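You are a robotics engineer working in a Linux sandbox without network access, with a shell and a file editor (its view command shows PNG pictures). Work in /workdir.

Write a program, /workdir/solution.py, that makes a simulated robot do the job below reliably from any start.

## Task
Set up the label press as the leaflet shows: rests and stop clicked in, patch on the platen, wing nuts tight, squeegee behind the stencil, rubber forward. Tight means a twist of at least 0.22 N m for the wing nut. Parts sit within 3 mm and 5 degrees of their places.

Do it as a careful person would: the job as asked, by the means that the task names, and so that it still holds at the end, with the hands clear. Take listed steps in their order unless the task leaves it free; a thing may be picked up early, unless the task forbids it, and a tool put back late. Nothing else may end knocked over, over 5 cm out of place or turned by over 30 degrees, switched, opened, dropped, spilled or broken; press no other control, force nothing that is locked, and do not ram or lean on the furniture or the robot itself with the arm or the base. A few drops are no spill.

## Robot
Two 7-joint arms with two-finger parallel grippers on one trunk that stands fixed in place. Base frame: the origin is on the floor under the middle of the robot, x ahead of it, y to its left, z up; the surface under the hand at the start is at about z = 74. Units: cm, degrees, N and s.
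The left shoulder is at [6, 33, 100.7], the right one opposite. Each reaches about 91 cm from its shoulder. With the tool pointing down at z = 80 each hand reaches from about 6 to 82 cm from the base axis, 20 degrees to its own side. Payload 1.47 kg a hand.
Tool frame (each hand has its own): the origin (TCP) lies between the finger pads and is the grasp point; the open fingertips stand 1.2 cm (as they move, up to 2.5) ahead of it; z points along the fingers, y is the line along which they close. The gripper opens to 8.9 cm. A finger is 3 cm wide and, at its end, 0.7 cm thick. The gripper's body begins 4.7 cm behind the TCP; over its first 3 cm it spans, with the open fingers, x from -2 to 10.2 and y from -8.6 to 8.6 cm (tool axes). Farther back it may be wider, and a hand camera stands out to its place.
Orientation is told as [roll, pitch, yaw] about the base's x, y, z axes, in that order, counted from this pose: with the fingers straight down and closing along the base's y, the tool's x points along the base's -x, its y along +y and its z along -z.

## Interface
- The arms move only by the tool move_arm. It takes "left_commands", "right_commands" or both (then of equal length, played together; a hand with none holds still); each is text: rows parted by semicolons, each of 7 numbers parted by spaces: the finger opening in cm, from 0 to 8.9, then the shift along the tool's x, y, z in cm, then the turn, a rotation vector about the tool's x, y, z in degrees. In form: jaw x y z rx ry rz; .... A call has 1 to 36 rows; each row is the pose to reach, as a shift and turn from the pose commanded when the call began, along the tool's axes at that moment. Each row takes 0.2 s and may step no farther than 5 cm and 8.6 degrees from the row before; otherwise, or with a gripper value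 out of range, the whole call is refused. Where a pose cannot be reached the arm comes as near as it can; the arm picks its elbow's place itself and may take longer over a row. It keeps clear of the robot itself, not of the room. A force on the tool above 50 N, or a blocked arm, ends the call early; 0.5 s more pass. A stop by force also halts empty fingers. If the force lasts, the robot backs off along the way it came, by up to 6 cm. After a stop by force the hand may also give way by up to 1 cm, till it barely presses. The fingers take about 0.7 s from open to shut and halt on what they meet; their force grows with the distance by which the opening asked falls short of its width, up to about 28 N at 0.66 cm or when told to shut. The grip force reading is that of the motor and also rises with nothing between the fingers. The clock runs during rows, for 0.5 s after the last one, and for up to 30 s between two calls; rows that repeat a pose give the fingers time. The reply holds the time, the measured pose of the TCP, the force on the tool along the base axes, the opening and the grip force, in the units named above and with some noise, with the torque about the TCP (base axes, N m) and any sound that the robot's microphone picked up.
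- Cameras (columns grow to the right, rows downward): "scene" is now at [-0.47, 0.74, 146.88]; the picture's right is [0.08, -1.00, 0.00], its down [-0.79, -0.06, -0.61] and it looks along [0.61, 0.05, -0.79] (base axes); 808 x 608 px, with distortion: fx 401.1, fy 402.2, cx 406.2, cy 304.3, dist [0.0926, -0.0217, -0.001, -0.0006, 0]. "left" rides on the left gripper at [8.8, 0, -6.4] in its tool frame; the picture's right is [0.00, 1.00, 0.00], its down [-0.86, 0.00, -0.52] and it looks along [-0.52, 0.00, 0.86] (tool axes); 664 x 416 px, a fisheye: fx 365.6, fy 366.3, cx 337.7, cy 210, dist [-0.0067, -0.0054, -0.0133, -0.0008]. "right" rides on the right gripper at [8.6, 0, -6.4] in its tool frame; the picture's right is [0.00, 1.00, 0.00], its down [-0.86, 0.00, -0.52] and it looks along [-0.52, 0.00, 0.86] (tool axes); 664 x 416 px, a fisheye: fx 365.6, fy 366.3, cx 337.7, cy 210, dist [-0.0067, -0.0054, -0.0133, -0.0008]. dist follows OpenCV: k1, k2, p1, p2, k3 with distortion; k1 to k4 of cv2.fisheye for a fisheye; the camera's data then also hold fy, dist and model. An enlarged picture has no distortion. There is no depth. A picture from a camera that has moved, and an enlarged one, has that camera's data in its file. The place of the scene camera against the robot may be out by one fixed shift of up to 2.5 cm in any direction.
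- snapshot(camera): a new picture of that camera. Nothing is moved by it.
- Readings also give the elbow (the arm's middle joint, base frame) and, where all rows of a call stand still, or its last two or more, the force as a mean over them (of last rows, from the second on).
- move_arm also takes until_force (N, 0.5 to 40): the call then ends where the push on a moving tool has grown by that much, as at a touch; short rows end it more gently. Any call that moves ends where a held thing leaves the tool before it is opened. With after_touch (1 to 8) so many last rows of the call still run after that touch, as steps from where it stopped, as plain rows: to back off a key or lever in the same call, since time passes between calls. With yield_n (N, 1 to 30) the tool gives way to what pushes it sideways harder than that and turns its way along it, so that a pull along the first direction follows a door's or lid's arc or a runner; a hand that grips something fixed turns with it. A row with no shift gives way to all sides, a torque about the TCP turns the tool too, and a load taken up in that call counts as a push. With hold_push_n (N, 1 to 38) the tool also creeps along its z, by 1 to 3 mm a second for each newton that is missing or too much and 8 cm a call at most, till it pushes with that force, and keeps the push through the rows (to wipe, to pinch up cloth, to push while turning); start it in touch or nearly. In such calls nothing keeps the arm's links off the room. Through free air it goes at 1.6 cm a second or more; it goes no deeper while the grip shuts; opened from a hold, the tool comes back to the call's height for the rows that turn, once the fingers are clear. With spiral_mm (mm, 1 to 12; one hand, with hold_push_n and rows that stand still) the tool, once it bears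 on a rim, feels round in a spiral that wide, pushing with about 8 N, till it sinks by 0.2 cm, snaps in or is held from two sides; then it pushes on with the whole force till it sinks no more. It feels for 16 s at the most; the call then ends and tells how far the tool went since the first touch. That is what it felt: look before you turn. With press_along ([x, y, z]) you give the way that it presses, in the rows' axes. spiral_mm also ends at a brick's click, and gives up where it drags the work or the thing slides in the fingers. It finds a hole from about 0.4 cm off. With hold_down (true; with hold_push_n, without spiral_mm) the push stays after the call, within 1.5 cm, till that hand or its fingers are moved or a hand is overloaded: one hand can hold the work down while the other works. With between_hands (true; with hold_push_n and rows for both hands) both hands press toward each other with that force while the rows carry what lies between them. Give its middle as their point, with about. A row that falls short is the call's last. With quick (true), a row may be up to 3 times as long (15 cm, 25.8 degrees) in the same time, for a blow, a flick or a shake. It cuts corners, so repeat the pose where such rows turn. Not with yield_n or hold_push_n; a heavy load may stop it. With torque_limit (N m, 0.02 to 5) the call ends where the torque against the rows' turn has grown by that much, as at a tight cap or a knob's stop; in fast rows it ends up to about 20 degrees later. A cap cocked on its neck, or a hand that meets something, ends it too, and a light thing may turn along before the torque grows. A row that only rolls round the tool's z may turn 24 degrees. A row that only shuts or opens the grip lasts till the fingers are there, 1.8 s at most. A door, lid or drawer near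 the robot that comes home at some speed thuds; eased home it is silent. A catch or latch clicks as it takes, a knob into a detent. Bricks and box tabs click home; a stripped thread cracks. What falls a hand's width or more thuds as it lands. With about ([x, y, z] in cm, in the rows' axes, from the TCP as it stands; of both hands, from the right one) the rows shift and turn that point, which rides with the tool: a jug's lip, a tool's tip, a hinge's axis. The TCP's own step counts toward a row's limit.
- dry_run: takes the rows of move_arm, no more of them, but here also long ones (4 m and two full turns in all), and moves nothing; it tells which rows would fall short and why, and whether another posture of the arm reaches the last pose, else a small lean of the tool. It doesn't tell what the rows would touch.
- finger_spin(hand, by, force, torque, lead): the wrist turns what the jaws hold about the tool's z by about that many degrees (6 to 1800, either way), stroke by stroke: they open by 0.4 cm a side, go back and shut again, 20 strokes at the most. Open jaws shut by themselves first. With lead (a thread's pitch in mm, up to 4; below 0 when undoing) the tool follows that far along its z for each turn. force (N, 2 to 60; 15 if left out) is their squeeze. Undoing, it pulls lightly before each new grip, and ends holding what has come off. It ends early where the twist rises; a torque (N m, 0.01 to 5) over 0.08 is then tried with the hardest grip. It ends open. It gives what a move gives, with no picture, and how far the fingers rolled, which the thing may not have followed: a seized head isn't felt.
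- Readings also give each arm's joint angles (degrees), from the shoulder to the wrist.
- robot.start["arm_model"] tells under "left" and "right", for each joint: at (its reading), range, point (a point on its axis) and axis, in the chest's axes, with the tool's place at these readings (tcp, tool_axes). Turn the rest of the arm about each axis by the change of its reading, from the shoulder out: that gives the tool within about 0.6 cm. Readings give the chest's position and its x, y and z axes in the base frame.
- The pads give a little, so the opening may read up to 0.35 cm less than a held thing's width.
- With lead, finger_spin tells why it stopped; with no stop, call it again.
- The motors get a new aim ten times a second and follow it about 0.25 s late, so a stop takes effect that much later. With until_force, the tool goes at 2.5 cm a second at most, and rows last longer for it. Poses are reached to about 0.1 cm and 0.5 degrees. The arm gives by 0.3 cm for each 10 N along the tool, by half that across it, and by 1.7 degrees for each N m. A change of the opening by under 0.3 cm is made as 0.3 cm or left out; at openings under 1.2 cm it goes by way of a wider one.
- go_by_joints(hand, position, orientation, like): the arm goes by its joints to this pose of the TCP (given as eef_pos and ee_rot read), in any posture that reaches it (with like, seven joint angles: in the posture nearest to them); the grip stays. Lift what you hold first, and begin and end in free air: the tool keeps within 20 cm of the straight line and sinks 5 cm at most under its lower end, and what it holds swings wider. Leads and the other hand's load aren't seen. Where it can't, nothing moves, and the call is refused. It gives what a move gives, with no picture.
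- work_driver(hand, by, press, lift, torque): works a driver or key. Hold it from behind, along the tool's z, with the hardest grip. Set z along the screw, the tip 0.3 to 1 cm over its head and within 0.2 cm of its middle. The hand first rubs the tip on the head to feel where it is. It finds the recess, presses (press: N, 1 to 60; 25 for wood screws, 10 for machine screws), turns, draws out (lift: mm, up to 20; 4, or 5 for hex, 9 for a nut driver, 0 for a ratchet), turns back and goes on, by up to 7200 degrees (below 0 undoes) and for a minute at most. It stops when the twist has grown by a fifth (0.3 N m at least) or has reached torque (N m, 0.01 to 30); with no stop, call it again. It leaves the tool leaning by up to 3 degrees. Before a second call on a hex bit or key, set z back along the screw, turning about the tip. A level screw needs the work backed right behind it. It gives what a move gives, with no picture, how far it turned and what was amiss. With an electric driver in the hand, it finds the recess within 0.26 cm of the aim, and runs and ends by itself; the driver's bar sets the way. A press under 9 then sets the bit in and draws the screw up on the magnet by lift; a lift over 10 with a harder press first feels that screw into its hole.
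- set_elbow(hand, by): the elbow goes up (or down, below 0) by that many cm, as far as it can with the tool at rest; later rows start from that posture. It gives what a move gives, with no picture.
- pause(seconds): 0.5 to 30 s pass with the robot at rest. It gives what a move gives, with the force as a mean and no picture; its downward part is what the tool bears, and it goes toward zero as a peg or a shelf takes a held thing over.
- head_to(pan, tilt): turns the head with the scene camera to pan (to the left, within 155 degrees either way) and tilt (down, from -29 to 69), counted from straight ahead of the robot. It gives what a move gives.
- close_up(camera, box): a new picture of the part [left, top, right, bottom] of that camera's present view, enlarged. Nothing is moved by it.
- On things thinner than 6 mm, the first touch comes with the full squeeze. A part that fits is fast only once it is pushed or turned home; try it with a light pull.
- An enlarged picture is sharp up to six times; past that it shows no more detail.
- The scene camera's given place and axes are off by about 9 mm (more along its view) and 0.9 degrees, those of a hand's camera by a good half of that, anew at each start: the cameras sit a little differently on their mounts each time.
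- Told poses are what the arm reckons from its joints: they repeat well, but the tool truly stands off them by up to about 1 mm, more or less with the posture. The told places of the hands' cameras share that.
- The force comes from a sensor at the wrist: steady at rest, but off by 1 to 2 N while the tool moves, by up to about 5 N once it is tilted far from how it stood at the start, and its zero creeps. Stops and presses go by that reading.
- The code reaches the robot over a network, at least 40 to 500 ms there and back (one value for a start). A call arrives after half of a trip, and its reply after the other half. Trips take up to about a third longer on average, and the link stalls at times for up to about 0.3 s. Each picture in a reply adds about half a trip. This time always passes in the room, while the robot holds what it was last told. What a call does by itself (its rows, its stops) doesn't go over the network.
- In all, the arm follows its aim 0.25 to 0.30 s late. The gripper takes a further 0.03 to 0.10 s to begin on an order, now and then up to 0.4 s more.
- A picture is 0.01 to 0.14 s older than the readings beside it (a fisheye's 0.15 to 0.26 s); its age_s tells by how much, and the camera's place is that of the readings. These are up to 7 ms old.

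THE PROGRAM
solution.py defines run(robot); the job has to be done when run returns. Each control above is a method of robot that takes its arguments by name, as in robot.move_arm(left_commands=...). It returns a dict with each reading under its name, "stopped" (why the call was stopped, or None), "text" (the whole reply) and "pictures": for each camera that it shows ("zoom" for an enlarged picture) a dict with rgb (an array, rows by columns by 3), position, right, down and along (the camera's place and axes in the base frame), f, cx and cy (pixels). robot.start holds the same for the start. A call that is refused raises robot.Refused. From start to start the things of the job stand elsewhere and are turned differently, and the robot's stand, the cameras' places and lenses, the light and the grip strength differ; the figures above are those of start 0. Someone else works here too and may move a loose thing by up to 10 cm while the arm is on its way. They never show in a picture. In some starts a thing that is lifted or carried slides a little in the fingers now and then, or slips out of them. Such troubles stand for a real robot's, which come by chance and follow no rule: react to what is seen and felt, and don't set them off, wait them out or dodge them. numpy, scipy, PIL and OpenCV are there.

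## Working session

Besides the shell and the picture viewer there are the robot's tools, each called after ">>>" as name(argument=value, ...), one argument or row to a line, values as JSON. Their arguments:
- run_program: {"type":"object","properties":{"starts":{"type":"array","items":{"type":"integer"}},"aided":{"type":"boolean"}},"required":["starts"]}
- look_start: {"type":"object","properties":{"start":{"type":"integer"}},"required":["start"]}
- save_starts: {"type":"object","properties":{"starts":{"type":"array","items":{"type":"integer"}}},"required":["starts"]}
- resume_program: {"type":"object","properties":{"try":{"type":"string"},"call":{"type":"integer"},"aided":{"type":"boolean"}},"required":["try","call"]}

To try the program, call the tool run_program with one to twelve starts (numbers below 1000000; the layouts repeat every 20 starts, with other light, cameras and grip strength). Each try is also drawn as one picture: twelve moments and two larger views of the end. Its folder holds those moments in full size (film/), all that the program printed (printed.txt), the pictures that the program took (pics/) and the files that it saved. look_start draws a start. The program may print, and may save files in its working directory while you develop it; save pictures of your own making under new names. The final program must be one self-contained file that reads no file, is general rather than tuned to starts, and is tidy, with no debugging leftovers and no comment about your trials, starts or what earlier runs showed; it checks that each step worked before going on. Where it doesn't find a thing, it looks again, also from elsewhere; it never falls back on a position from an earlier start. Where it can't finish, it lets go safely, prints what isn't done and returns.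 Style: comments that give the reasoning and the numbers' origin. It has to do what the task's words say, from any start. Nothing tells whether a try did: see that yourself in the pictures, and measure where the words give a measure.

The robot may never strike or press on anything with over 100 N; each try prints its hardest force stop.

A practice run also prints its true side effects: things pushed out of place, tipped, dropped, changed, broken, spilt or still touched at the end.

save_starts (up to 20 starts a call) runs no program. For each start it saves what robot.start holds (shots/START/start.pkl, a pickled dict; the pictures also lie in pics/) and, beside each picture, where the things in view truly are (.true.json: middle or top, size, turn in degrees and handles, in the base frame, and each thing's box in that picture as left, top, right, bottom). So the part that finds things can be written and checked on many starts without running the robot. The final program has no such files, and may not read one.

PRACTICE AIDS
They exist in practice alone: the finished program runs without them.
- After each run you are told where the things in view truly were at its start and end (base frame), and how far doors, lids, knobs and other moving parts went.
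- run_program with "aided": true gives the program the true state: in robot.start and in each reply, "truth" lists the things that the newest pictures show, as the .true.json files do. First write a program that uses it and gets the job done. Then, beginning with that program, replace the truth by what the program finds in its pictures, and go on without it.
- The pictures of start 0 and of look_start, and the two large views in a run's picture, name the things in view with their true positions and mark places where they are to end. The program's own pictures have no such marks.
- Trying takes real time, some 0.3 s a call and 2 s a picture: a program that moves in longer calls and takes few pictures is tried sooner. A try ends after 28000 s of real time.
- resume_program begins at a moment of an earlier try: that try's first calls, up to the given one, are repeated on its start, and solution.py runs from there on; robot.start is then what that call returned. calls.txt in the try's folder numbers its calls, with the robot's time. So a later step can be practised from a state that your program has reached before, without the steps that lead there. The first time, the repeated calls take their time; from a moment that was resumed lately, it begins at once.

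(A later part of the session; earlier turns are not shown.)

```bash
cd /workdir; cat src/c_vision.py src/d_finding.py
```

```text
# ---------------------------------------------------------------------------------------------
# Seeing: pictures, and fitting shapes to their edges
# ---------------------------------------------------------------------------------------------

@functools.lru_cache(maxsize=None)
def hand_shape(gap, whole=True):
    """The whole hand, or only what its own camera can see of it."""
    return Shape(hand_solids(gap)[:None if whole else 7], step=0.8)


def pad_outline(gap):
    """The pads, with only those edges that stand free against the room: their last 2.8 cm."""
    pads = Shape([pad - (0, 0, 0.1) for pad in finger_solids(gap)[::2]], step=0.15)
    pads.sharp[:] = False
    pads.normals[0][pads.points[:, 2] < fingertip(gap) - 2.8] = 0
    pads.normals[1][pads.points[:, 2] < fingertip(gap) - 2.8] = 0
    return pads


FINE = 4096  # many pictures are held at once, so their slopes are kept as integers of this unit


class View:
    """An enlarged picture of a hand camera (a plain pinhole), with the hand's state."""

    def __init__(self, picture, arm):
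        self.arm, self.hand, self.gap = arm, arm.pose.copy(), round(arm.gap, 1)
        self.rgb, self.focal = picture["rgb"], picture["f"]
        self.centre = np.array([picture["cx"], picture["cy"]])
        self.told = shift(*picture["position"])
        axes = np.c_[picture["right"], picture["down"], picture["along"]]
        self.told[:3, :3] = Rotation.from_matrix(axes).as_matrix()
        # In logarithms, shade changes only the first channel, the brightness; the other two
        # are red against green and green against blue.
        red, green, blue = cv2.split(np.log(cv2.GaussianBlur(np.float32(self.rgb), (0, 0), 1) + 6))
        tones = cv2.merge([(red + green + blue) / 3, red - green, green - blue])
        self.tones = np.float16(tones)
        self.slopes = [np.int16(cv2.Sobel(tones * np.float32([1, 2, 2]), -1, *axis, scale=FINE / 8))
                       for axis in ((1, 0), (0, 1))]
        self.cover([])

    def cover(self, things):
        """Masks the pixels of the hand and of these things, for the search by colour."""
        self.maps, self.mask = {}, np.ones(self.rgb.shape[:2], np.uint8)
        for shape, pose in [(hand_shape(self.gap, False), self.hand), *things]:
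            for solid in shape.solids:
                fill(self.mask, self.pixels(carry(pose, solid)), 0)
        self.mask = cv2.erode(self.mask, np.ones((5, 5)))

    @property
    def camera(self):
        return self.told @ self.arm.mount

    def project(self, local):
        """The pixels of points given in the camera's frame."""
        return self.centre + self.focal * local[..., :2] / np.maximum(local[..., 2:], 0.1)

    def pixels(self, points):
        return self.project(carry(inv(self.camera), points))

    def ground(self, pixels, height):
        """Where the sight lines of these pixels meet the level plane at this height."""
        camera, pixels = self.camera, np.atleast_2d(pixels)
        rays = np.c_[(pixels - self.centre) / self.focal, np.ones(len(pixels))] @ camera[:3, :3].T
        return camera[:3, 3] + rays * (height - camera[2, 3]) / np.minimum(rays[:, 2:], -1e-3)

    def holds(self, pixels, margin=4):
        return ((pixels > margin) & (pixels < np.array(self.rgb.shape[1::-1]) - margin)).all(-1)

    def clear(self, points, others, swell=0.1):
        """Which points lie in the picture, hidden neither by the hand nor by the other things."""
        clear, eye = self.holds(self.pixels(points)), self.camera[:3, 3]
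        for shape, pose in [(hand_shape(self.gap, False), self.hand), *others]:
            back = inv(pose)
            clear[clear] = ~shape.hides(carry(back, eye), carry(back, points[clear]), swell)
        return clear

    def edges(self, shape, pose, others):
        """The shape's edge samples that show: its outline, and its sharp edges that face us."""
        eye = carry(inv(pose), self.camera[:3, 3])
        sight = unit(eye - shape.points)
        one, two = [(sight * normal).sum(1) > 0 for normal in shape.normals]
        shows = (one != two) | (one & shape.sharp)
        shows[shows] = ~shape.hides(eye, shape.points[shows], -0.02)
        if others is not None:
            shows[shows] = self.clear(carry(pose, shape.points[shows]), others)
        return shows

    def contrast(self, pixels, normals):
        """How sharply the colour changes along the normals, less its change across them."""
        across, down = [sample(slope, pixels) / FINE for slope in self.slopes]
        x, y = normals[..., :1], normals[..., 1:]
        return np.maximum(norm(across * x + down * y, axis=-1)
                          - 0.7 * norm(down * x - across * y, axis=-1), 0)


def sample(image, pixels):
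    return cv2.remap(image, np.float32(pixels), None, cv2.INTER_LINEAR)


def fill(canvas, corners, value):
    cv2.fillConvexPoly(canvas, cv2.convexHull(np.int32(np.clip(corners, -4e3, 4e3) * 8)), value, 8, 3)


def edge_normals(view, shape, shows, local):
    """The pixels of the chosen edge samples, and the normals of the edges in the picture."""
    pixels = view.project(carry(local, shape.points[shows]))
    along = unit(view.project(carry(local, shape.points[shows] + 0.01 * shape.along[shows])) - pixels)
    return pixels, along[:, ::-1] * (1, -1)


def align(sights, spread, reach):
    """Finds the unknowns that lay shapes best on the edges in pictures.

    A sight is (view, shape, placing, others): placing(unknowns) gives the shape's pose in the
    camera's frame, others may hide it. The unknowns start at zero, within their spread. Every
    edge near a sample pulls at it, the nearer the more; the range of that pull shrinks from
    reach (cm) to 0.2 mm. Returns the unknowns and the share of samples that found an edge.
    """
    spread = np.asarray(spread, float)
    unknowns, share = np.zeros(len(spread)), 0.0
    for width in np.geomspace(reach, 0.02, 2 + int(np.log2(reach / 0.02))):
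        rows = [edge_rows(*sight, unknowns, spread, width) for sight in sights]
        rows = [row for row in rows if row]
        if not rows:
            break
        slopes, offsets, weights, widths = [np.concatenate(column) for column in zip(*rows)]
        step = np.zeros(len(spread))
        for _ in range(6):
            pull = weights * np.exp(-0.5 * ((offsets - (slopes @ step)[:, None]) / widths) ** 2)
            pull /= pull.sum(1, keepdims=True) + 0.1
            share = pull.sum(1).mean()
            pull /= widths ** 2
            step = np.linalg.solve(slopes.T * pull.sum(1) @ slopes + np.diag(spread ** -2.0),
                                   slopes.T @ (pull * offsets).sum(1) - unknowns / spread ** 2)
        unknowns += step
    return unknowns, share


def edge_rows(view, shape, placing, others, unknowns, spread, width):
    """For each sample: how the unknowns move it along its normal, and the edges found there."""
    local = placing(unknowns)
    shows = view.edges(shape, view.camera @ local, others)
    if shows.sum() < 5:
        return None
    points = shape.points[shows]
    pixels, normals = edge_normals(view, shape, shows, local)
    slopes = np.stack([((view.project(carry(placing(unknowns + 1e-3 * delta), points)) - pixels)
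                        * normals).sum(1) / 1e-3 for delta in np.eye(len(spread))], axis=1)
    widths = np.maximum(width * view.focal / carry(local, points)[:, 2:], 0.8)
    steps = np.linspace(-1, 1, 41) * np.maximum(3 * widths, 6)
    profile = view.contrast(pixels[:, None] + steps[..., None] * normals[:, None], normals[:, None])
    before, here, after = profile[:, :-2], profile[:, 1:-1], profile[:, 2:]
    peaks = (here > before) & (here >= after)
    vertex = 0.5 * (before - after) / np.minimum(before - 2 * here + after, -1e-6)
    offsets = steps[:, 1:-1] + peaks * vertex * (steps[:, 1:2] - steps[:, :1])
    # Wood grain stays under a contrast of about 0.03 a pixel; real edges lie well over it.
    return slopes, offsets, peaks * here ** 2 / (here ** 2 + 0.05 ** 2), widths


# ---------------------------------------------------------------------------------------------
# Finding things by their colours
# ---------------------------------------------------------------------------------------------

# Red against green and green against blue, counted from the table's own colour, which takes the
# colour cast of light and camera out. Two tints also have a range of brightness, counted likewise.
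TINTS = {
    "red": (0.75, 0.0), "orange": (0.40, 0.55), "yellow": (0.06, 0.80), "green": (-0.85, 0.22),
    "violet": (-0.07, -0.67), "grey": (-0.18, -0.18), "black": (-0.18, -0.18),
    "paper": (-0.14, -0.16), "pine": (0.05, 0.24), "brown": (0.18, 0.13), "board": (0.01, 0.13),
}
BRIGHTNESS = {"paper": (0.15, 9), "black": (-9, -0.05)}

UPRIGHT = np.eye(4)


class Kind:
    """A sort of thing: its shape, its solids' tints (the first is the one to look for), and the
    ways it can rest on a level surface, each with the turn after which it looks the same."""

    def __init__(self, shape, tints, restings):
        self.shape, self.tints, self.restings = shape, tints, restings


def on_its_side(radius, middle, roll=0):
    return shift(z=radius) @ turn(y=90) @ turn(z=roll) @ shift(z=-middle)


IN_HOLDER = shift(z=0.8)
ON_PATCH_REST = shift(z=1.6)
KINDS = {
    "rest": Kind(SHAPES["rest"], ["red", "grey"], [(IN_HOLDER, 0), (on_its_side(0.9, 2.4), 360)]),
    "stop": Kind(SHAPES["stop"], ["yellow", "grey"], [(IN_HOLDER, 0), (on_its_side(0.8, 3.2), 360)]),
    "platen": Kind(SHAPES["platen"], ["grey", "green", "green"], [(UPRIGHT, 180)]),
    "patch": Kind(SHAPES["patch"], ["black"], [(ON_PATCH_REST, 180), (UPRIGHT, 180)]),
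    "spacer": Kind(SHAPES["spacer"], ["orange"], [(UPRIGHT, 0), (on_its_side(1.2, 0.4), 180)]),
    "screen": Kind(SHAPES["screen"], ["violet"] + 4 * ["pine"], [(UPRIGHT, 360)]),
    "bar": Kind(SHAPES["bar"], ["grey"], [(UPRIGHT, 180)]),
    "nut": Kind(SHAPES["nut"], 3 * ["yellow"],  # on its side, it can roll till a wing touches
                [(UPRIGHT, 180)] + [(on_its_side(0.9, 1.15, roll), 360) for roll in (-19, 19, 0)]),
    "squeegee": Kind(SHAPES["squeegee"], ["green", "brown"], [(UPRIGHT, 360)]),
    "holder": Kind(SHAPES["holder"], ["pine"], [(UPRIGHT, 180)]),
}

# Of the press only the flat parts count here, so that its image keeps its form as it slides.
SOCKETS = Shape([rod(1.05, BOARD_TOP, 1.9, *socket) for socket in RED_SOCKETS + [YELLOW_SOCKET]])
FITTINGS = Shape(PRESS.solids[1:4], step=2)
PRESS_KIND = Kind(Shape(PRESS.solids[:2] + SOCKETS.solids, step=2),
                  ["board", "grey", "red", "red", "yellow"], [(UPRIGHT, 360)])


def likeness(view, tint):
    """For each pixel, from -1 to 1, whether it has this tint; 0 where the view is masked."""
    if tint not in view.maps:
        tones = np.float32(view.tones) - view.arm.table_tones
        colour, (least, most) = np.float32(TINTS[tint]), BRIGHTNESS.get(tint, (-9, 9))
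        part = tones[..., 1:] @ colour / (colour @ colour)
        astray = np.abs(tones[..., 1:] @ (unit(colour)[::-1] * np.float32([1, -1])))
        allowed = 0.05 + 0.2 * norm(colour) * np.clip(part, 0.7, 1.5)
        alike = np.float32(np.clip(np.minimum.reduce([
            5 * (part - 0.5), 5 * (2.1 - part), 4 * (1 - astray / allowed),
            10 * (tones[..., 0] - least), 10 * (most - tones[..., 0])]), -1, 1))
        if tint == "paper":  # without specks, and with the leaflet's drawings filled in
            alike = cv2.morphologyEx(alike, cv2.MORPH_OPEN, np.ones((5, 5)))
            alike = cv2.morphologyEx(alike, cv2.MORPH_CLOSE, np.ones((41, 41)))
        view.maps[tint] = np.int8(100 * view.mask * alike)
    return view.maps[tint] * np.float32(0.01)


class Chart:
    """A square of the picture, redrawn on a level plane, in which to slide a thing's image."""

    def __init__(self, view, kind, pose, span):
        self.kind, self.eye = kind, view.camera[:3, 3]
        self.centre = carry(pose, kind.shape.solids[0].mean(0))
        self.cell = kind.shape.radius / 24
        self.half, self.span = 36, int(span / self.cell)
        steps = np.arange(-self.half - self.span, self.half + self.span + 1) * self.cell
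        pixels = view.pixels(self.centre + np.stack(np.meshgrid(steps, steps, [0.0]), -1)[:, :, 0])
        self.maps = {tint: sample(likeness(view, tint), pixels) for tint in kind.tints}

    def weights(self, pose):
        """An image of weights for each tint: half of them ask for the right tints inside the
        thing's image, half for the absence of its main tint around it."""
        labels = np.zeros((2 * self.half + 1,) * 2, np.uint8)
        solids = [carry(pose, solid) for solid in self.kind.shape.solids]
        names = list(self.maps)
        for index in np.argsort([solid[:, 2].max() for solid in solids]):
            rays = solids[index] - self.eye
            flat = self.eye + rays * (self.centre[2] - self.eye[2]) / np.minimum(rays[:, 2:], -1)
            fill(labels, (flat - self.centre)[:, :2] / self.cell + self.half,
                 names.index(self.kind.tints[index]) + 1)
        around = (cv2.dilate(labels, np.ones((7, 7))) > 0) & (labels == 0)
        inside = [labels == index + 1 for index in range(len(self.maps))]
        roots = np.sqrt([part.sum() + 1e-6 for part in inside])
        weights = [part / root / roots.sum() for part, root in zip(inside, roots)]
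        weights[0] -= around / max(around.sum(), 1)
        return np.float32(weights) / 2

    def slide(self, pose):
        """The best agreement, from -1 to 1, and the shifted pose that has it."""
        total = sum(cv2.matchTemplate(tinted, weights, cv2.TM_CCORR)
                    for tinted, weights in zip(self.maps.values(), self.weights(pose)))
        _, score, _, place = cv2.minMaxLoc(total)
        return score, shift(*(np.array(place) - self.span) * self.cell) @ pose


def shown(view, shape, pose, others):
    """The share of a thing that a picture holds; 0 if it is far off or much of it is hidden."""
    points = carry(pose, shape.points[::len(shape.points) // 40])
    share = view.clear(points, []).mean() if norm(view.camera[:3, 3] - pose[:3, 3]) < 65 else 0
    return share if share > 0.4 and view.clear(points, others, -0.1).mean() > 0.6 * share else 0


def agreement(views, kind, pose, others):
    """How well a thing at this pose explains the colours, over all pictures that show it."""
    shares = [shown(view, kind.shape, pose, others) for view in views]
    return sum(Chart(view, kind, pose, kind.shape.radius / 12).slide(pose)[0]
               for view, share in zip(views, shares) if share) / max(sum(shares), 0.8)


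def guesses(view, kind, pixel, level, span):
    """Poses in which a thing on this level would best match the colours near a pixel. Colour
    alone may not tell its front from its back, so the best of each facing is given."""
    for resting, period in kind.restings:
        middle = carry(resting, kind.shape.solids[0].mean(0))
        place = shift(*view.ground(pixel, level + middle[2])[0, :2], level)
        centred = shift(*-middle[:2]) @ resting
        chart = Chart(view, kind, place @ centred, span)
        fits = sorted((chart.slide(place @ turn(z=yaw) @ centred)
                       for yaw in range(0, period or 1, 15 if kind.shape.radius < 4 else 6)),
                      key=lambda fit: -fit[0])
        turned = [fit for fit in fits if (fit[1][:3, :3] * fits[0][1][:3, :3]).sum() < 0]
        yield from (pose for score, pose in fits[:1] + turned[:1]
                    if score > max(0.3, fits[0][0] - 0.15))


def blobs(view, kind, level):
    """The middles of the patches of the kind's main tint that are of a plausible size."""
    tinted = cv2.morphologyEx(np.uint8(likeness(view, kind.tints[0]) > 0), cv2.MORPH_OPEN,
                              np.ones((3, 3)))
    _, _, stats, middles = cv2.connectedComponentsWithStats(tinted)
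    size = np.sort(np.ptp(kind.shape.solids[0], axis=0))
    depths = carry(inv(view.camera), view.ground(middles, level + 1))[:, 2]
    areas = stats[:, cv2.CC_STAT_AREA] * (depths / view.focal) ** 2 / (size[1] * size[2])
    return middles[1:][((areas > 0.2) & (areas < 8) & (depths < 60))[1:]]


def settle(views, shape, pose, others, reach, free=(1, 1, 0, 0, 0, 5)):
    """Fits a pose to the edges, about the shape's middle and within the spread that free gives
    (shifts, then turns): (pose, share of its edges found)."""
    free = np.array(free, float)

    def moved(step):
        return about_middle(shape, pose, step @ np.eye(6)[free > 0])

    step, share = align([(view, shape, lambda step, back=inv(view.camera): back @ moved(step), others)
                         for view in views], free[free > 0], reach)
    return moved(step), share


def fit_level(views, kind, pose, others):
    return settle(views, kind.shape, pose, others, 0.06 + kind.shape.radius / 30)


def fit_aslant(views, kind, pose, others):
    """Fits a thing that may lean on others: in shrinking steps by its colours, then by its edges."""
    shape, best = kind.shape, agreement(views, kind, pose, others)
    for angle in (12, 6, 3):
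        steps = np.diag([shape.radius * np.radians(angle)] * 3 + [angle] * 3)
        for _ in range(8):
            poses = [about_middle(shape, pose, step) for step in (*steps, *-steps)]
            scores = [agreement(views, kind, pose, others) for pose in poses]
            if max(scores) <= best:
                break
            best, pose = max(scores), poses[np.argmax(scores)]
    return settle(views, shape, pose, others, 0.1 + shape.radius / 20, (1, 1, 1, 10, 10, 10))


def rank(views, kind, poses, others, count, fit=fit_level):
    """Of guessed poses, the best few fitted to the edges: [(score up to 1, pose)], best first."""
    distinct, results = [], []
    for score, pose in sorted(((agreement(views, kind, pose, others), pose) for pose in poses),
                              key=lambda fit: -fit[0]):
        corners = carry(pose, kind.shape.corners)
        if score > 0.35 and all(np.abs(corners - other).max() > 0.4 + kind.shape.radius / 8
                                for other in distinct):
            distinct.append(corners)
            pose, share = fit(views, kind, pose, others)
            results.append((0.7 * agreement(views, kind, pose, others) + 0.3 * share, pose))
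            if len(results) == count:
                break
    return sorted(results, key=lambda result: -result[0])


def find_leaflet(views, press):
    """The leaflet's pose behind the press: the place where there is paper just inside its lower
    and side edges, and none just outside."""
    def on_sheet(across, up):
        return 0.585 * up, across, 0.811 * up

    pairs = np.array([(on_sheet(y, 1.5), (-1.5, y, 0)) for y in range(-18, 19, 4)]
                     + [(on_sheet(19.5 * side, up), on_sheet(22.5 * side, up))
                        for side in (-1, 1) for up in range(2, 20, 3)])
    poses = np.array([press @ shift(x, y) @ turn(z=yaw) for x, y, yaw in itertools.product(
        np.arange(0, 26, 1.5), np.arange(-27, 28, 1.5), range(-36, 37, 4))])
    points = np.einsum("nij,kj->nki", poses[:, :3, :3], pairs.reshape(-1, 3)) + poses[:, None, :3, 3]
    scores = 0
    for view in views:
        paper = sample(likeness(view, "paper"), view.pixels(points))
        inside, outside = paper[:, 0::2], paper[:, 1::2]
        scores = scores + ((inside - outside) * np.abs(inside * outside)).sum(1)
    return settle(views, LEAFLET, poses[np.argmax(scores)], [], 0.8)[0]
```

```bash
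cd /workdir; cat src/e_arm.py src/f_bench.py src/g_survey.py
```

```text
# ---------------------------------------------------------------------------------------------
# An arm
# ---------------------------------------------------------------------------------------------

OPEN = 8.9
DOWN = turn(y=180)  # the tool with its fingers straight down and its camera toward the robot
EYE, GAZE = np.array([8.6, 0, -6.4]), np.array([-0.518, 0, 0.855])  # the camera, in tool axes


class Trouble(Exception):
    """A step went otherwise than planned; the text says what was seen or felt."""


def rows_needed(start, goal, stride=4.0):
    """The way's length in rows, kept well within a row's limits of 5 cm and 8.6 degrees."""
    step = inv(start) @ goal
    return max(norm(step[:3, 3]) / stride, norm(turn_of(step)) / 6.5)


def between(start, goal, stride=4.0):
    """Poses along the straight way to the goal."""
    way, spin = goal[:3, 3] - start[:3, 3], turn_of(inv(start) @ goal)
    parts = np.linspace(0, 1, int(rows_needed(start, goal, stride)) + 2)[1:]
    return [shift(*way * part) @ start @ turn(*spin * part) for part in parts]


class Arm:
    def __init__(self, robot, side):
        self.robot, self.side, self.sign = robot, side, 1 if side == "right" else -1
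        self.model = {key: np.array(value) for key, value in robot.start["arm_model"][side].items()}
        self.chest = shift(*robot.start["chest position"])
        self.shoulder = carry(self.chest, self.model["point"][0])
        self.limits = (self.model["range"] + (4, -4)).T
        self.mount = np.eye(4)  # how the camera truly sits against its told pose
        self.press = self.table_tones = None  # the press's pose and the table's colour, to this arm
        self.jaw = OPEN  # the opening asked
        self.load = self.grip = self.width = None  # what it holds, its pose in the tool, the gap
        self.seen = None  # the load's pose in the tool as the camera made it out
        self.sounds = ""  # what the microphone has picked up during this arm's calls
        self.read(robot.start)
        self.aim = self.pose  # the pose last commanded

    def read(self, reply):
        self.reply = reply
        self.pose = shift(*reply[self.side + "_eef_pos"])
        self.pose[:3, :3] = Rotation.from_euler("xyz", reply[self.side + "_ee_rot"], True).as_matrix()
        self.pose = self.pose @ DOWN
        self.joints = np.array(reply[self.side + "_joint angles"])
        self.gap = reply[self.side + "_finger_gap"]
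        self.force = np.array(reply[self.side + "_contact_force"])
        self.torque = np.array(reply[self.side + "_wrist_torque"])

    def call(self, control, **arguments):
        """Runs a control of the robot; returns why it stopped early, or None."""
        self.read(getattr(self.robot, control)(**arguments))
        self.sounds += str(self.reply.get("heard", ""))
        if control != "pause":
            self.aim = self.pose
        return self.reply["stopped"]

    def rows(self, steps, **options):
        """Runs rows, each a shift and a rotation vector in the tool's axes.

        Rows count from the pose last commanded, so that is kept track of: the joints stick, and
        counting from the measured pose would double their lag of 0.5 mm. Where the two poses lie
        far apart, the robot has changed its aim or fallen short, and the measured one is taken.
        """
        aim = self.aim @ nudge(steps[-1])
        text = "; ".join(" ".join(f"{value:.4f}" for value in (self.jaw, *step)) for step in steps)
        stopped = self.call("move_arm", **{self.side + "_commands": text}, **options)
        if not stopped and "hold_push_n" not in options and rows_needed(aim, self.pose, 0.25) < 1:
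            self.aim = aim
        return stopped

    def play(self, poses, **options):
        """Moves through poses; twenty rows keep a call's turn well under 180 degrees."""
        for first in range(0, len(poses), 20):
            steps = [six_of(inv(self.aim) @ pose) for pose in poses[first:first + 20]]
            stopped = self.rows(steps, **options)
            if stopped:
                return stopped
        return None

    def move(self, goal, stride=4.0, **options):
        return self.play(between(self.aim, goal, stride), **options)

    def home_in(self, goal):
        """Goes to a near pose, and makes up for the joints' lag, by halves so as not to swing."""
        self.move(goal, 1.0)
        for _ in range(3):
            if rows_needed(self.pose, goal, 0.08) < 1:
                break
            self.aim = self.aim @ nudge(six_of(inv(self.aim) @ self.pose) / 2)
            self.play([goal])

    def set_jaw(self, opening):
        self.jaw = min(opening, OPEN)
        return self.rows([np.zeros(6)] * 2)

    def look(self, half=220):
        """A picture of the middle of the camera's field, 2 * half of its pixels wide."""
        self.call("pause", seconds=0.5)  # a picture is up to 0.26 s older than its readings
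        column, row = 338, 210
        box_ = [column - half, max(row - half, 0), column + half, min(row + half, 416)]
        return View(self.robot.close_up(camera=self.side, box=box_)["pictures"]["zoom"], self)

    def chain(self, joints):
        """The tool's pose at these joint angles, and each joint's point and axis."""
        pose, points, axes = self.chest, [], []
        for axis, point, angle in zip(self.model["axis"], self.model["point"], joints - self.model["at"]):
            points.append(carry(pose, point))
            axes.append(pose[:3, :3] @ axis)
            hinge = turn(*axis * angle)
            hinge[:3, 3] = point - hinge[:3, :3] @ point
            pose = pose @ hinge
        tool = shift(*self.model["tcp"])
        tool[:3, :3] = self.model["tool_axes"].T
        return pose @ tool, np.array(points), np.array(axes)

    def azimuth(self, point):
        return np.degrees(np.arctan2(point[1] - self.shoulder[1], point[0] - self.shoulder[0]))

    def posture(self, goal, seed=None):
        """Joint angles that reach the pose, or None. Damped least squares, by default from the
        plain posture with the elbow up in the upright plane through the wrist."""
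        if seed is None:
            azimuth, upright = self.azimuth(carry(goal, (0, 0, -20))), goal @ DOWN
            yaw = np.degrees(np.arctan2(upright[1, 0] - upright[0, 1], upright[0, 0] + upright[1, 1]))
            seed = (self.sign * azimuth, 5, 0, 105, 0, 75, wrap(self.sign * (azimuth - yaw) - 180))
        joints = np.array(seed, float)
        for _ in range(40):
            joints = np.clip(joints, *self.limits)
            pose, points, axes = self.chain(joints)
            miss = np.r_[goal[:3, 3] - pose[:3, 3], 20 * np.radians(turn_of(goal @ inv(pose)))]
            if norm(miss) < 0.02:
                return joints
            slopes = np.vstack([np.cross(axes, pose[:3, 3] - points).T, 20 * axes.T])
            for _ in range(2):  # the second time without the joints that are at their limits
                step = np.degrees(slopes.T @ np.linalg.solve(slopes @ slopes.T + np.eye(6), miss))
                slopes[:, np.where(step < 0, joints <= self.limits[0], joints >= self.limits[1])] = 0
            joints = joints + step * 20 / max(20, *np.abs(step))
        return None

    def sweep(self, start, goal):
        """The tool's poses as all joints turn evenly from one pose to the other, or None. Unlike
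        the straight way, it never winds the wrist past its limit."""
        first, last = self.posture(start, self.joints), self.posture(goal)
        if first is None or last is None:
            return None
        poses = [self.chain(joints)[0] for joints in np.linspace(first, last, 9)]
        count = int(8 * max(map(rows_needed, poses, poses[1:]))) + 2
        return [self.chain(joints)[0] for joints in np.linspace(first, last, count)]

    def resume_posture(self):
        """Rows let the elbow drift, which costs reach and wrist range; this brings it back."""
        joints = self.posture(self.pose)
        if joints is not None and np.abs(joints - self.joints).max() > 12:
            angles = Rotation.from_matrix((self.pose @ DOWN)[:3, :3]).as_euler("xyz", True)
            with contextlib.suppress(self.robot.Refused):
                self.call("go_by_joints", hand=self.side, position=self.pose[:3, 3].tolist(),
                          orientation=angles.tolist(), like=joints.tolist())

    def upright(self, point, twist):
        """The tool pointing down at a point, with the camera turned by twist from the shoulder's
        side; the wrist allows twists from about 15 to 345."""
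        return shift(*point) @ turn(z=self.azimuth(point) - self.sign * twist) @ DOWN

    def aimed(self, point, distance, twist, pitch):
        """The tool's pose from which the camera looks at a point; pitch steepens its gaze."""
        return self.upright(point, twist) @ turn(y=pitch) @ shift(*-(EYE + distance * GAZE))


# ---------------------------------------------------------------------------------------------
# The bench: what stands where, and how the hands get round it
# ---------------------------------------------------------------------------------------------

class Thing:
    def __init__(self, name, pose):
        self.name, self.shape, self.pose = name, SHAPES[name], pose
        self.placed = False

    @property
    def middle(self):
        return carry(self.pose, self.shape.middle)


class Bench:
    def __init__(self, robot):
        self.arms = [Arm(robot, "right"), Arm(robot, "left")]
        self.level = 74.0  # the table's height as the task gives it, until it is measured
        self.press = self.leaflet = None
        self.plate_angle = 70.0  # as the leaflet's first picture has it, until it is measured
        self.things = []
        self.errand = self.arms[0], self.arms[0].pose  # the arm last sent somewhere, and where to
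        self.mishaps = []  # the errands on which the present step has failed so far

    def obstacles(self, but=None):
        """(shape, pose) of all that is known to stand on the table."""
        held = [arm.load for arm in self.arms]
        found = [(thing.shape, thing.pose) for thing in self.things if thing not in [but, *held]]
        if self.press is not None:
            found += [(PRESS, self.press), (PLATE, self.press @ hinged(self.plate_angle))]
        return found + ([] if self.leaflet is None else [(LEAFLET, self.leaflet)])

    def room(self, shape, pose, but=None, cap=3.0):
        """How much room a shape at this pose has, up to cap."""
        cap = min(cap, lowest(shape, pose) - self.level)
        for other in self.obstacles(but):
            cap = room_between(shape, pose, *other, cap)
        return cap

    @staticmethod
    def bodies(arm, pose):
        """The shapes that go with the tool at this pose: the hand and what it holds."""
        hand = [(hand_shape(round(arm.gap, 1)), pose)]
        return hand + ([(arm.load.shape, pose @ arm.grip)] if arm.load else [])

    def tool_room(self, arm, pose):
        return min(self.room(*body) for body in self.bodies(arm, pose))

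    def route(self, arm, goal):
        """Two runs of poses that lead to the goal: up and across with 2 cm of room, and down.

        The lowest way is taken, so that what slips out falls least; 4.5 cm clears any loose part
        that someone has moved. Failing that, the hand also draws back toward the shoulder, which
        lets it rise higher and keeps it off the leaflet.
        """
        def aloft(pose, height, retreat):
            rise = self.level + height - min(lowest(*body) for body in self.bodies(arm, pose))
            back = retreat * unit((arm.shoulder - pose[:3, 3])[:2])
            return shift(*back, max(rise, 0)) @ pose

        def is_clear(poses, needed):
            return all(self.tool_room(arm, pose) >= needed for pose in poses)

        leaving, arriving = [min(self.tool_room(arm, pose), 2.0) - 0.3 for pose in (arm.pose, goal)]
        for retreats in ((0, 0), (0, 8), (8, 0), (8, 8), (18, 18)):
            for height in (4.5, 8, 12, 17):
                start, end = aloft(arm.pose, height, retreats[0]), aloft(goal, height, retreats[1])
                across = is_clear([start, end], 2.0) and arm.sweep(start, end)
                if (across and is_clear(across, 2.0)
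                        and is_clear(between(arm.pose, start, 1.5), leaving)
                        and is_clear(between(end, goal, 1.5), arriving)):
                    return between(arm.pose, start) + across[1:]
        raise Trouble(f"the {arm.side} hand has no clear way to {goal[:3, 3].round()}")

    def travel(self, arm, goal):
        """Brings a hand to the goal, after getting the other one out of the way."""
        for other in self.arms:
            if other is not arm:
                self.park(other)
        self.errand = arm, goal
        self.go(arm, goal)

    def go(self, arm, goal):
        stopped = arm.play(self.route(arm, goal))
        if not stopped:
            arm.resume_posture()
            stopped = arm.move(goal)
        if stopped or rows_needed(arm.pose, goal, 1.0) > 1:
            raise Trouble(f"the {arm.side} hand did not get to {goal[:3, 3].round()}: {stopped}")

    def berth(self, arm):
        """Beside its shoulder, 26 cm over the table, a hand is clear of the work and the other."""
        return arm.upright((28, -42 * arm.sign, self.level + 26), 25)

    def park(self, arm):
        if rows_needed(arm.pose, self.berth(arm)) > 1:
            self.go(arm, self.berth(arm))

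    def lookouts(self, arm, point, distance, twists):
        """Poses that the arm reaches, with room, and from which its camera sees the point."""
        back = inv(self.leaflet)
        for twist in twists:
            for pitch in (8, -8, -22):
                pose = arm.aimed(point, distance, twist, pitch)
                if (not LEAFLET.hides(carry(back @ pose, EYE), carry(back, [point]), 0.5)[0]
                        and self.room(hand_shape(OPEN), pose) >= 3 and arm.posture(pose) is not None):
                    yield pose
                    break

    def look_from(self, arm, pose, half=220):
        if arm.jaw < OPEN:
            arm.set_jaw(OPEN)
        self.travel(arm, pose)
        return arm.look(half)

    def inspect(self, point, distance, count=2, arm=None):
        """Pictures of a point from different sides, taken by the nearer arm unless one is given."""
        arm = arm or min(self.arms, key=lambda arm: norm(arm.shoulder - point))
        poses = self.lookouts(arm, point, distance, (25, 115, 205, 295, 70, 335))
        return [self.look_from(arm, pose) for pose in itertools.islice(poses, count)]


# ---------------------------------------------------------------------------------------------
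# Taking stock of the table
# ---------------------------------------------------------------------------------------------

STOCK = {"rest": 2, "stop": 1, "platen": 1, "patch": 1, "spacer": 2, "screen": 1, "bar": 1,
         "nut": 2, "squeegee": 1}

# Places (x, outward y, twist) 32 cm over the table, above the leaflet's top. From the first three
# each hand sees its half of what the arms can reach; the others are for looking again.
OVERVIEW = [(40, 6, 50), (40, 32, 15), (58, 28, 15)]
SECOND_LOOK = [(58, 8, 70), (45, 42, 300), (55, 25, 120), (42, 15, 190)]

# True matches score from 0.6 up in the overview and from 0.7 up at close range.
LIKELY, SURE = 0.55, 0.65


def overview(bench, places):
    views = []
    for arm in bench.arms:
        for x, y, twist in places:
            pose = arm.upright((x, -y * arm.sign, bench.level + 32), twist)
            if arm.posture(pose) is not None:
                views.append(bench.look_from(arm, pose, 272))
    return views


def table_tones(views, level):
    """The table's colour: the median over the strip of it that lies before the robot."""
    grid = np.array(list(itertools.product(range(30, 60), range(-45, 45), [level])))
    tones = [sample(np.float32(view.tones), view.pixels(grid[view.clear(grid, [])])[None])[0]
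             for view in views]
    return np.median(np.vstack(tones), axis=0)


def find_press(views, level):
    """The press's rough pose, sought within 25 cm of the middle of both arms' reach, or None."""
    middle = np.array([48, 0, level + BOARD_TOP])
    poses = [pose for view in views if view.holds(view.pixels(middle))
             for pose in guesses(view, PRESS_KIND, view.pixels(middle), level, 25)]
    ranked = rank(views, PRESS_KIND, poses, [], 3)
    return ranked[0][1] if ranked and ranked[0][0] > 0.4 else None


def calibrate(bench, arm, views):
    """Finds how the camera sits on the hand, and where the press is, to about half a millimetre.

    Seen from four sides, the press must come out in one place, and the pads must lie where the
    tool's frame has them; the spreads are the errors that the task gives for the cameras.
    """
    pads, press = pad_outline(round(arm.gap, 1)), bench.press
    for reach in (0.6, 0.1):
        def press_at(unknowns):
            return press @ nudge([*unknowns[6:9], 0, 0, unknowns[9]])

        def sight(view, shape, pose_at, others):
            return view, shape, lambda u: inv(view.camera @ nudge(u[:6])) @ pose_at(u), others

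        plate = [(PLATE, press @ hinged(bench.plate_angle))]
        unknowns, share = align([sight(view, PRESS, press_at, plate) for view in views]
                                + [sight(view, pads, lambda _, hand=view.hand: hand, None)
                                   for view in views], [0.6] * 3 + [0.7] * 3 + [1, 1, 1, 2], reach)
        arm.mount, press = arm.mount @ nudge(unknowns[:6]), press_at(unknowns)
    if share < 0.35:
        raise Trouble(f"the press's edges don't fit the {arm.side} hand's pictures")
    arm.press = bench.press = press


def measure_plate(bench, views):
    """The hinge plate's angle: of fits from several first guesses, the one with most edges."""
    def fit(guess):
        (change,), share = align(
            [(view, PLATE, lambda u, back=inv(view.camera) @ view.arm.press: back @ hinged(guess + u[0]),
              [(PRESS, view.arm.press)]) for view in views], [10], 0.3)
        return share, guess + change

    bench.plate_angle = max(fit(guess) for guess in range(0, 100, 12))[1]


def take_stock(bench):
    """Finds the press, the leaflet and every part, and calibrates both hand cameras."""
    views = overview(bench, OVERVIEW)
    for arm in bench.arms:
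        arm.table_tones = table_tones([view for view in views if view.arm is arm], bench.level)
    bench.press = find_press(views, bench.level)
    if bench.press is None:
        views += overview(bench, SECOND_LOOK)
        bench.press = find_press(views, bench.level)
    if bench.press is None:
        raise Trouble("the press is not to be seen")
    bench.leaflet = find_leaflet(views, bench.press)

    close = []
    for arm in bench.arms[::-1]:
        close += bench.inspect(carry(bench.press, (-14, 0, BOARD_TOP)), 27, 4, arm)
        calibrate(bench, arm, [view for view in views + close if view.arm is arm])
    bench.level = np.mean([arm.press[2, 3] for arm in bench.arms])
    bench.leaflet = find_leaflet(views, bench.press)
    measure_plate(bench, close)
    enter_finds(bench, views, [*STOCK, "holder"])
    for name in STOCK:
        complete(bench, name)


def missing(bench, name):
    return STOCK.get(name, 1) - sum(thing.name == name for thing in bench.things)


def support(bench, points):
    """The height of the highest broad, level surface under each point."""
    tops = np.full(len(points), bench.level)
    for shape, pose in bench.obstacles():
        local = carry(inv(pose), points)
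        for solid in shape.solids if pose[2, 2] > 0.999 and shape is not LEAFLET else []:
            if np.ptp(solid, axis=0)[:2].min() > 2:
                over = ((solid.min(0) < local) & (local < solid.max(0)))[:, :2].all(1)
                tops[over] = np.maximum(tops[over], pose[2, 3] + solid[:, 2].max())
    return tops


def levels_under(bench, view, pixel):
    """The levels of the surfaces that the sight line of this pixel meets, besides the table's."""
    heights = bench.level + np.arange(0, 9, 0.25)
    tops = support(bench, view.ground(np.tile(pixel, (len(heights), 1)), heights[:, None] + 0.5))
    return set(tops[np.abs(tops - heights) <= 0.13]) - {bench.level}


def is_vacant(bench, shape, pose):
    """Whether a find lies within the arms' range, and not where another thing is known to be."""
    def core(shape, pose):  # a point inside it, off its middle, where there may be a hole
        return carry(pose, [0.7 * shape.solids[0].mean(0) + 0.3 * shape.solids[0][0]])

    x, y, _ = core(shape, pose)[0]
    return 15 < x < 95 and abs(y) < 75 and all(
        other.distance(core(shape, inv(place) @ pose), 0.1) > 0
        and shape.distance(core(other, inv(pose) @ place), 0.1) > 0
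        for other, place in bench.obstacles())


def lookalikes(bench, kind):
    """The known things that have a kind's main tint, or nearly."""
    found = [(LEAFLET, bench.leaflet)] + [
        (thing.shape, thing.pose) for thing in bench.things
        if thing.placed and KINDS[thing.name].tints[0] == kind.tints[0]]
    if kind.tints[0] in ("grey", "black"):
        return found + [(FITTINGS, bench.press), (PLATE, bench.press @ hinged(bench.plate_angle))]
    return found + [(SOCKETS, bench.press)]


def finds(bench, views, name, earlier):
    """[(score, pose)] of things of this name that the views show and that aren't known yet.

    A thing is sought on the table and at its earlier poses. After a mishap it may also have come
    to lie on other things, or aslant at any height; that fits more freely, and so counts for less.
    """
    def guessed(view, pixel, levels):
        return [(level, pose) for level in levels
                for pose in guesses(view, kind, pixel, level, 1 + kind.shape.radius / 2)
                if is_vacant(bench, kind.shape, pose)]

    kind, others = KINDS[name], bench.obstacles()
    resting, aslant = [thing.pose for thing in earlier if thing.name == name], []
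    for view in views:
        view.cover(lookalikes(bench, kind))
        for pixel in blobs(view, kind, bench.level):
            resting += [pose for _, pose in guessed(view, pixel, [bench.level])]
            if bench.mishaps:
                resting += [pose for level, pose in guessed(view, pixel, levels_under(bench, view, pixel))
                            if abs(support(bench, carry(pose, [kind.shape.middle]))[0] - level) < 0.2]
                aslant += [pose for _, pose in guessed(view, pixel, bench.level + np.arange(0.5, 9, 1.5))]
    count = 2 * STOCK.get(name, 1)
    return rank(views, kind, resting, others, 4 + count) + [
        (score - 0.04, pose) for score, pose in rank(views, kind, aslant, others, 2 + count, fit_aslant)]


def enter_finds(bench, views, names, least=LIKELY, earlier=()):
    """Enters the missing things of these names, surest first: one spot holds only one thing."""
    found = [(score, name, pose) for name in names for score, pose in finds(bench, views, name, earlier)]
    for score, name, pose in sorted(found, key=lambda find: -find[0]):
        if score > least and missing(bench, name) and is_vacant(bench, SHAPES[name], pose):
            bench.things.append(Thing(name, pose))
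            if name == "patch" and abs(pose[2, 3] - bench.level - ON_PATCH_REST[2, 3]) < 0.1:
                bench.things = [thing for thing in bench.things if thing.name != "patch rest"]
                bench.things.append(Thing("patch rest", pose @ inv(ON_PATCH_REST)))


def complete(bench, name):
    """Looks for what is missing of this name: over the whole table, and then from elsewhere."""
    views = []
    for places in (OVERVIEW, SECOND_LOOK):
        if missing(bench, name):
            views += overview(bench, places)
            enter_finds(bench, views, [name])
    if missing(bench, name):
        raise Trouble(f"a {name} is not to be seen")
```

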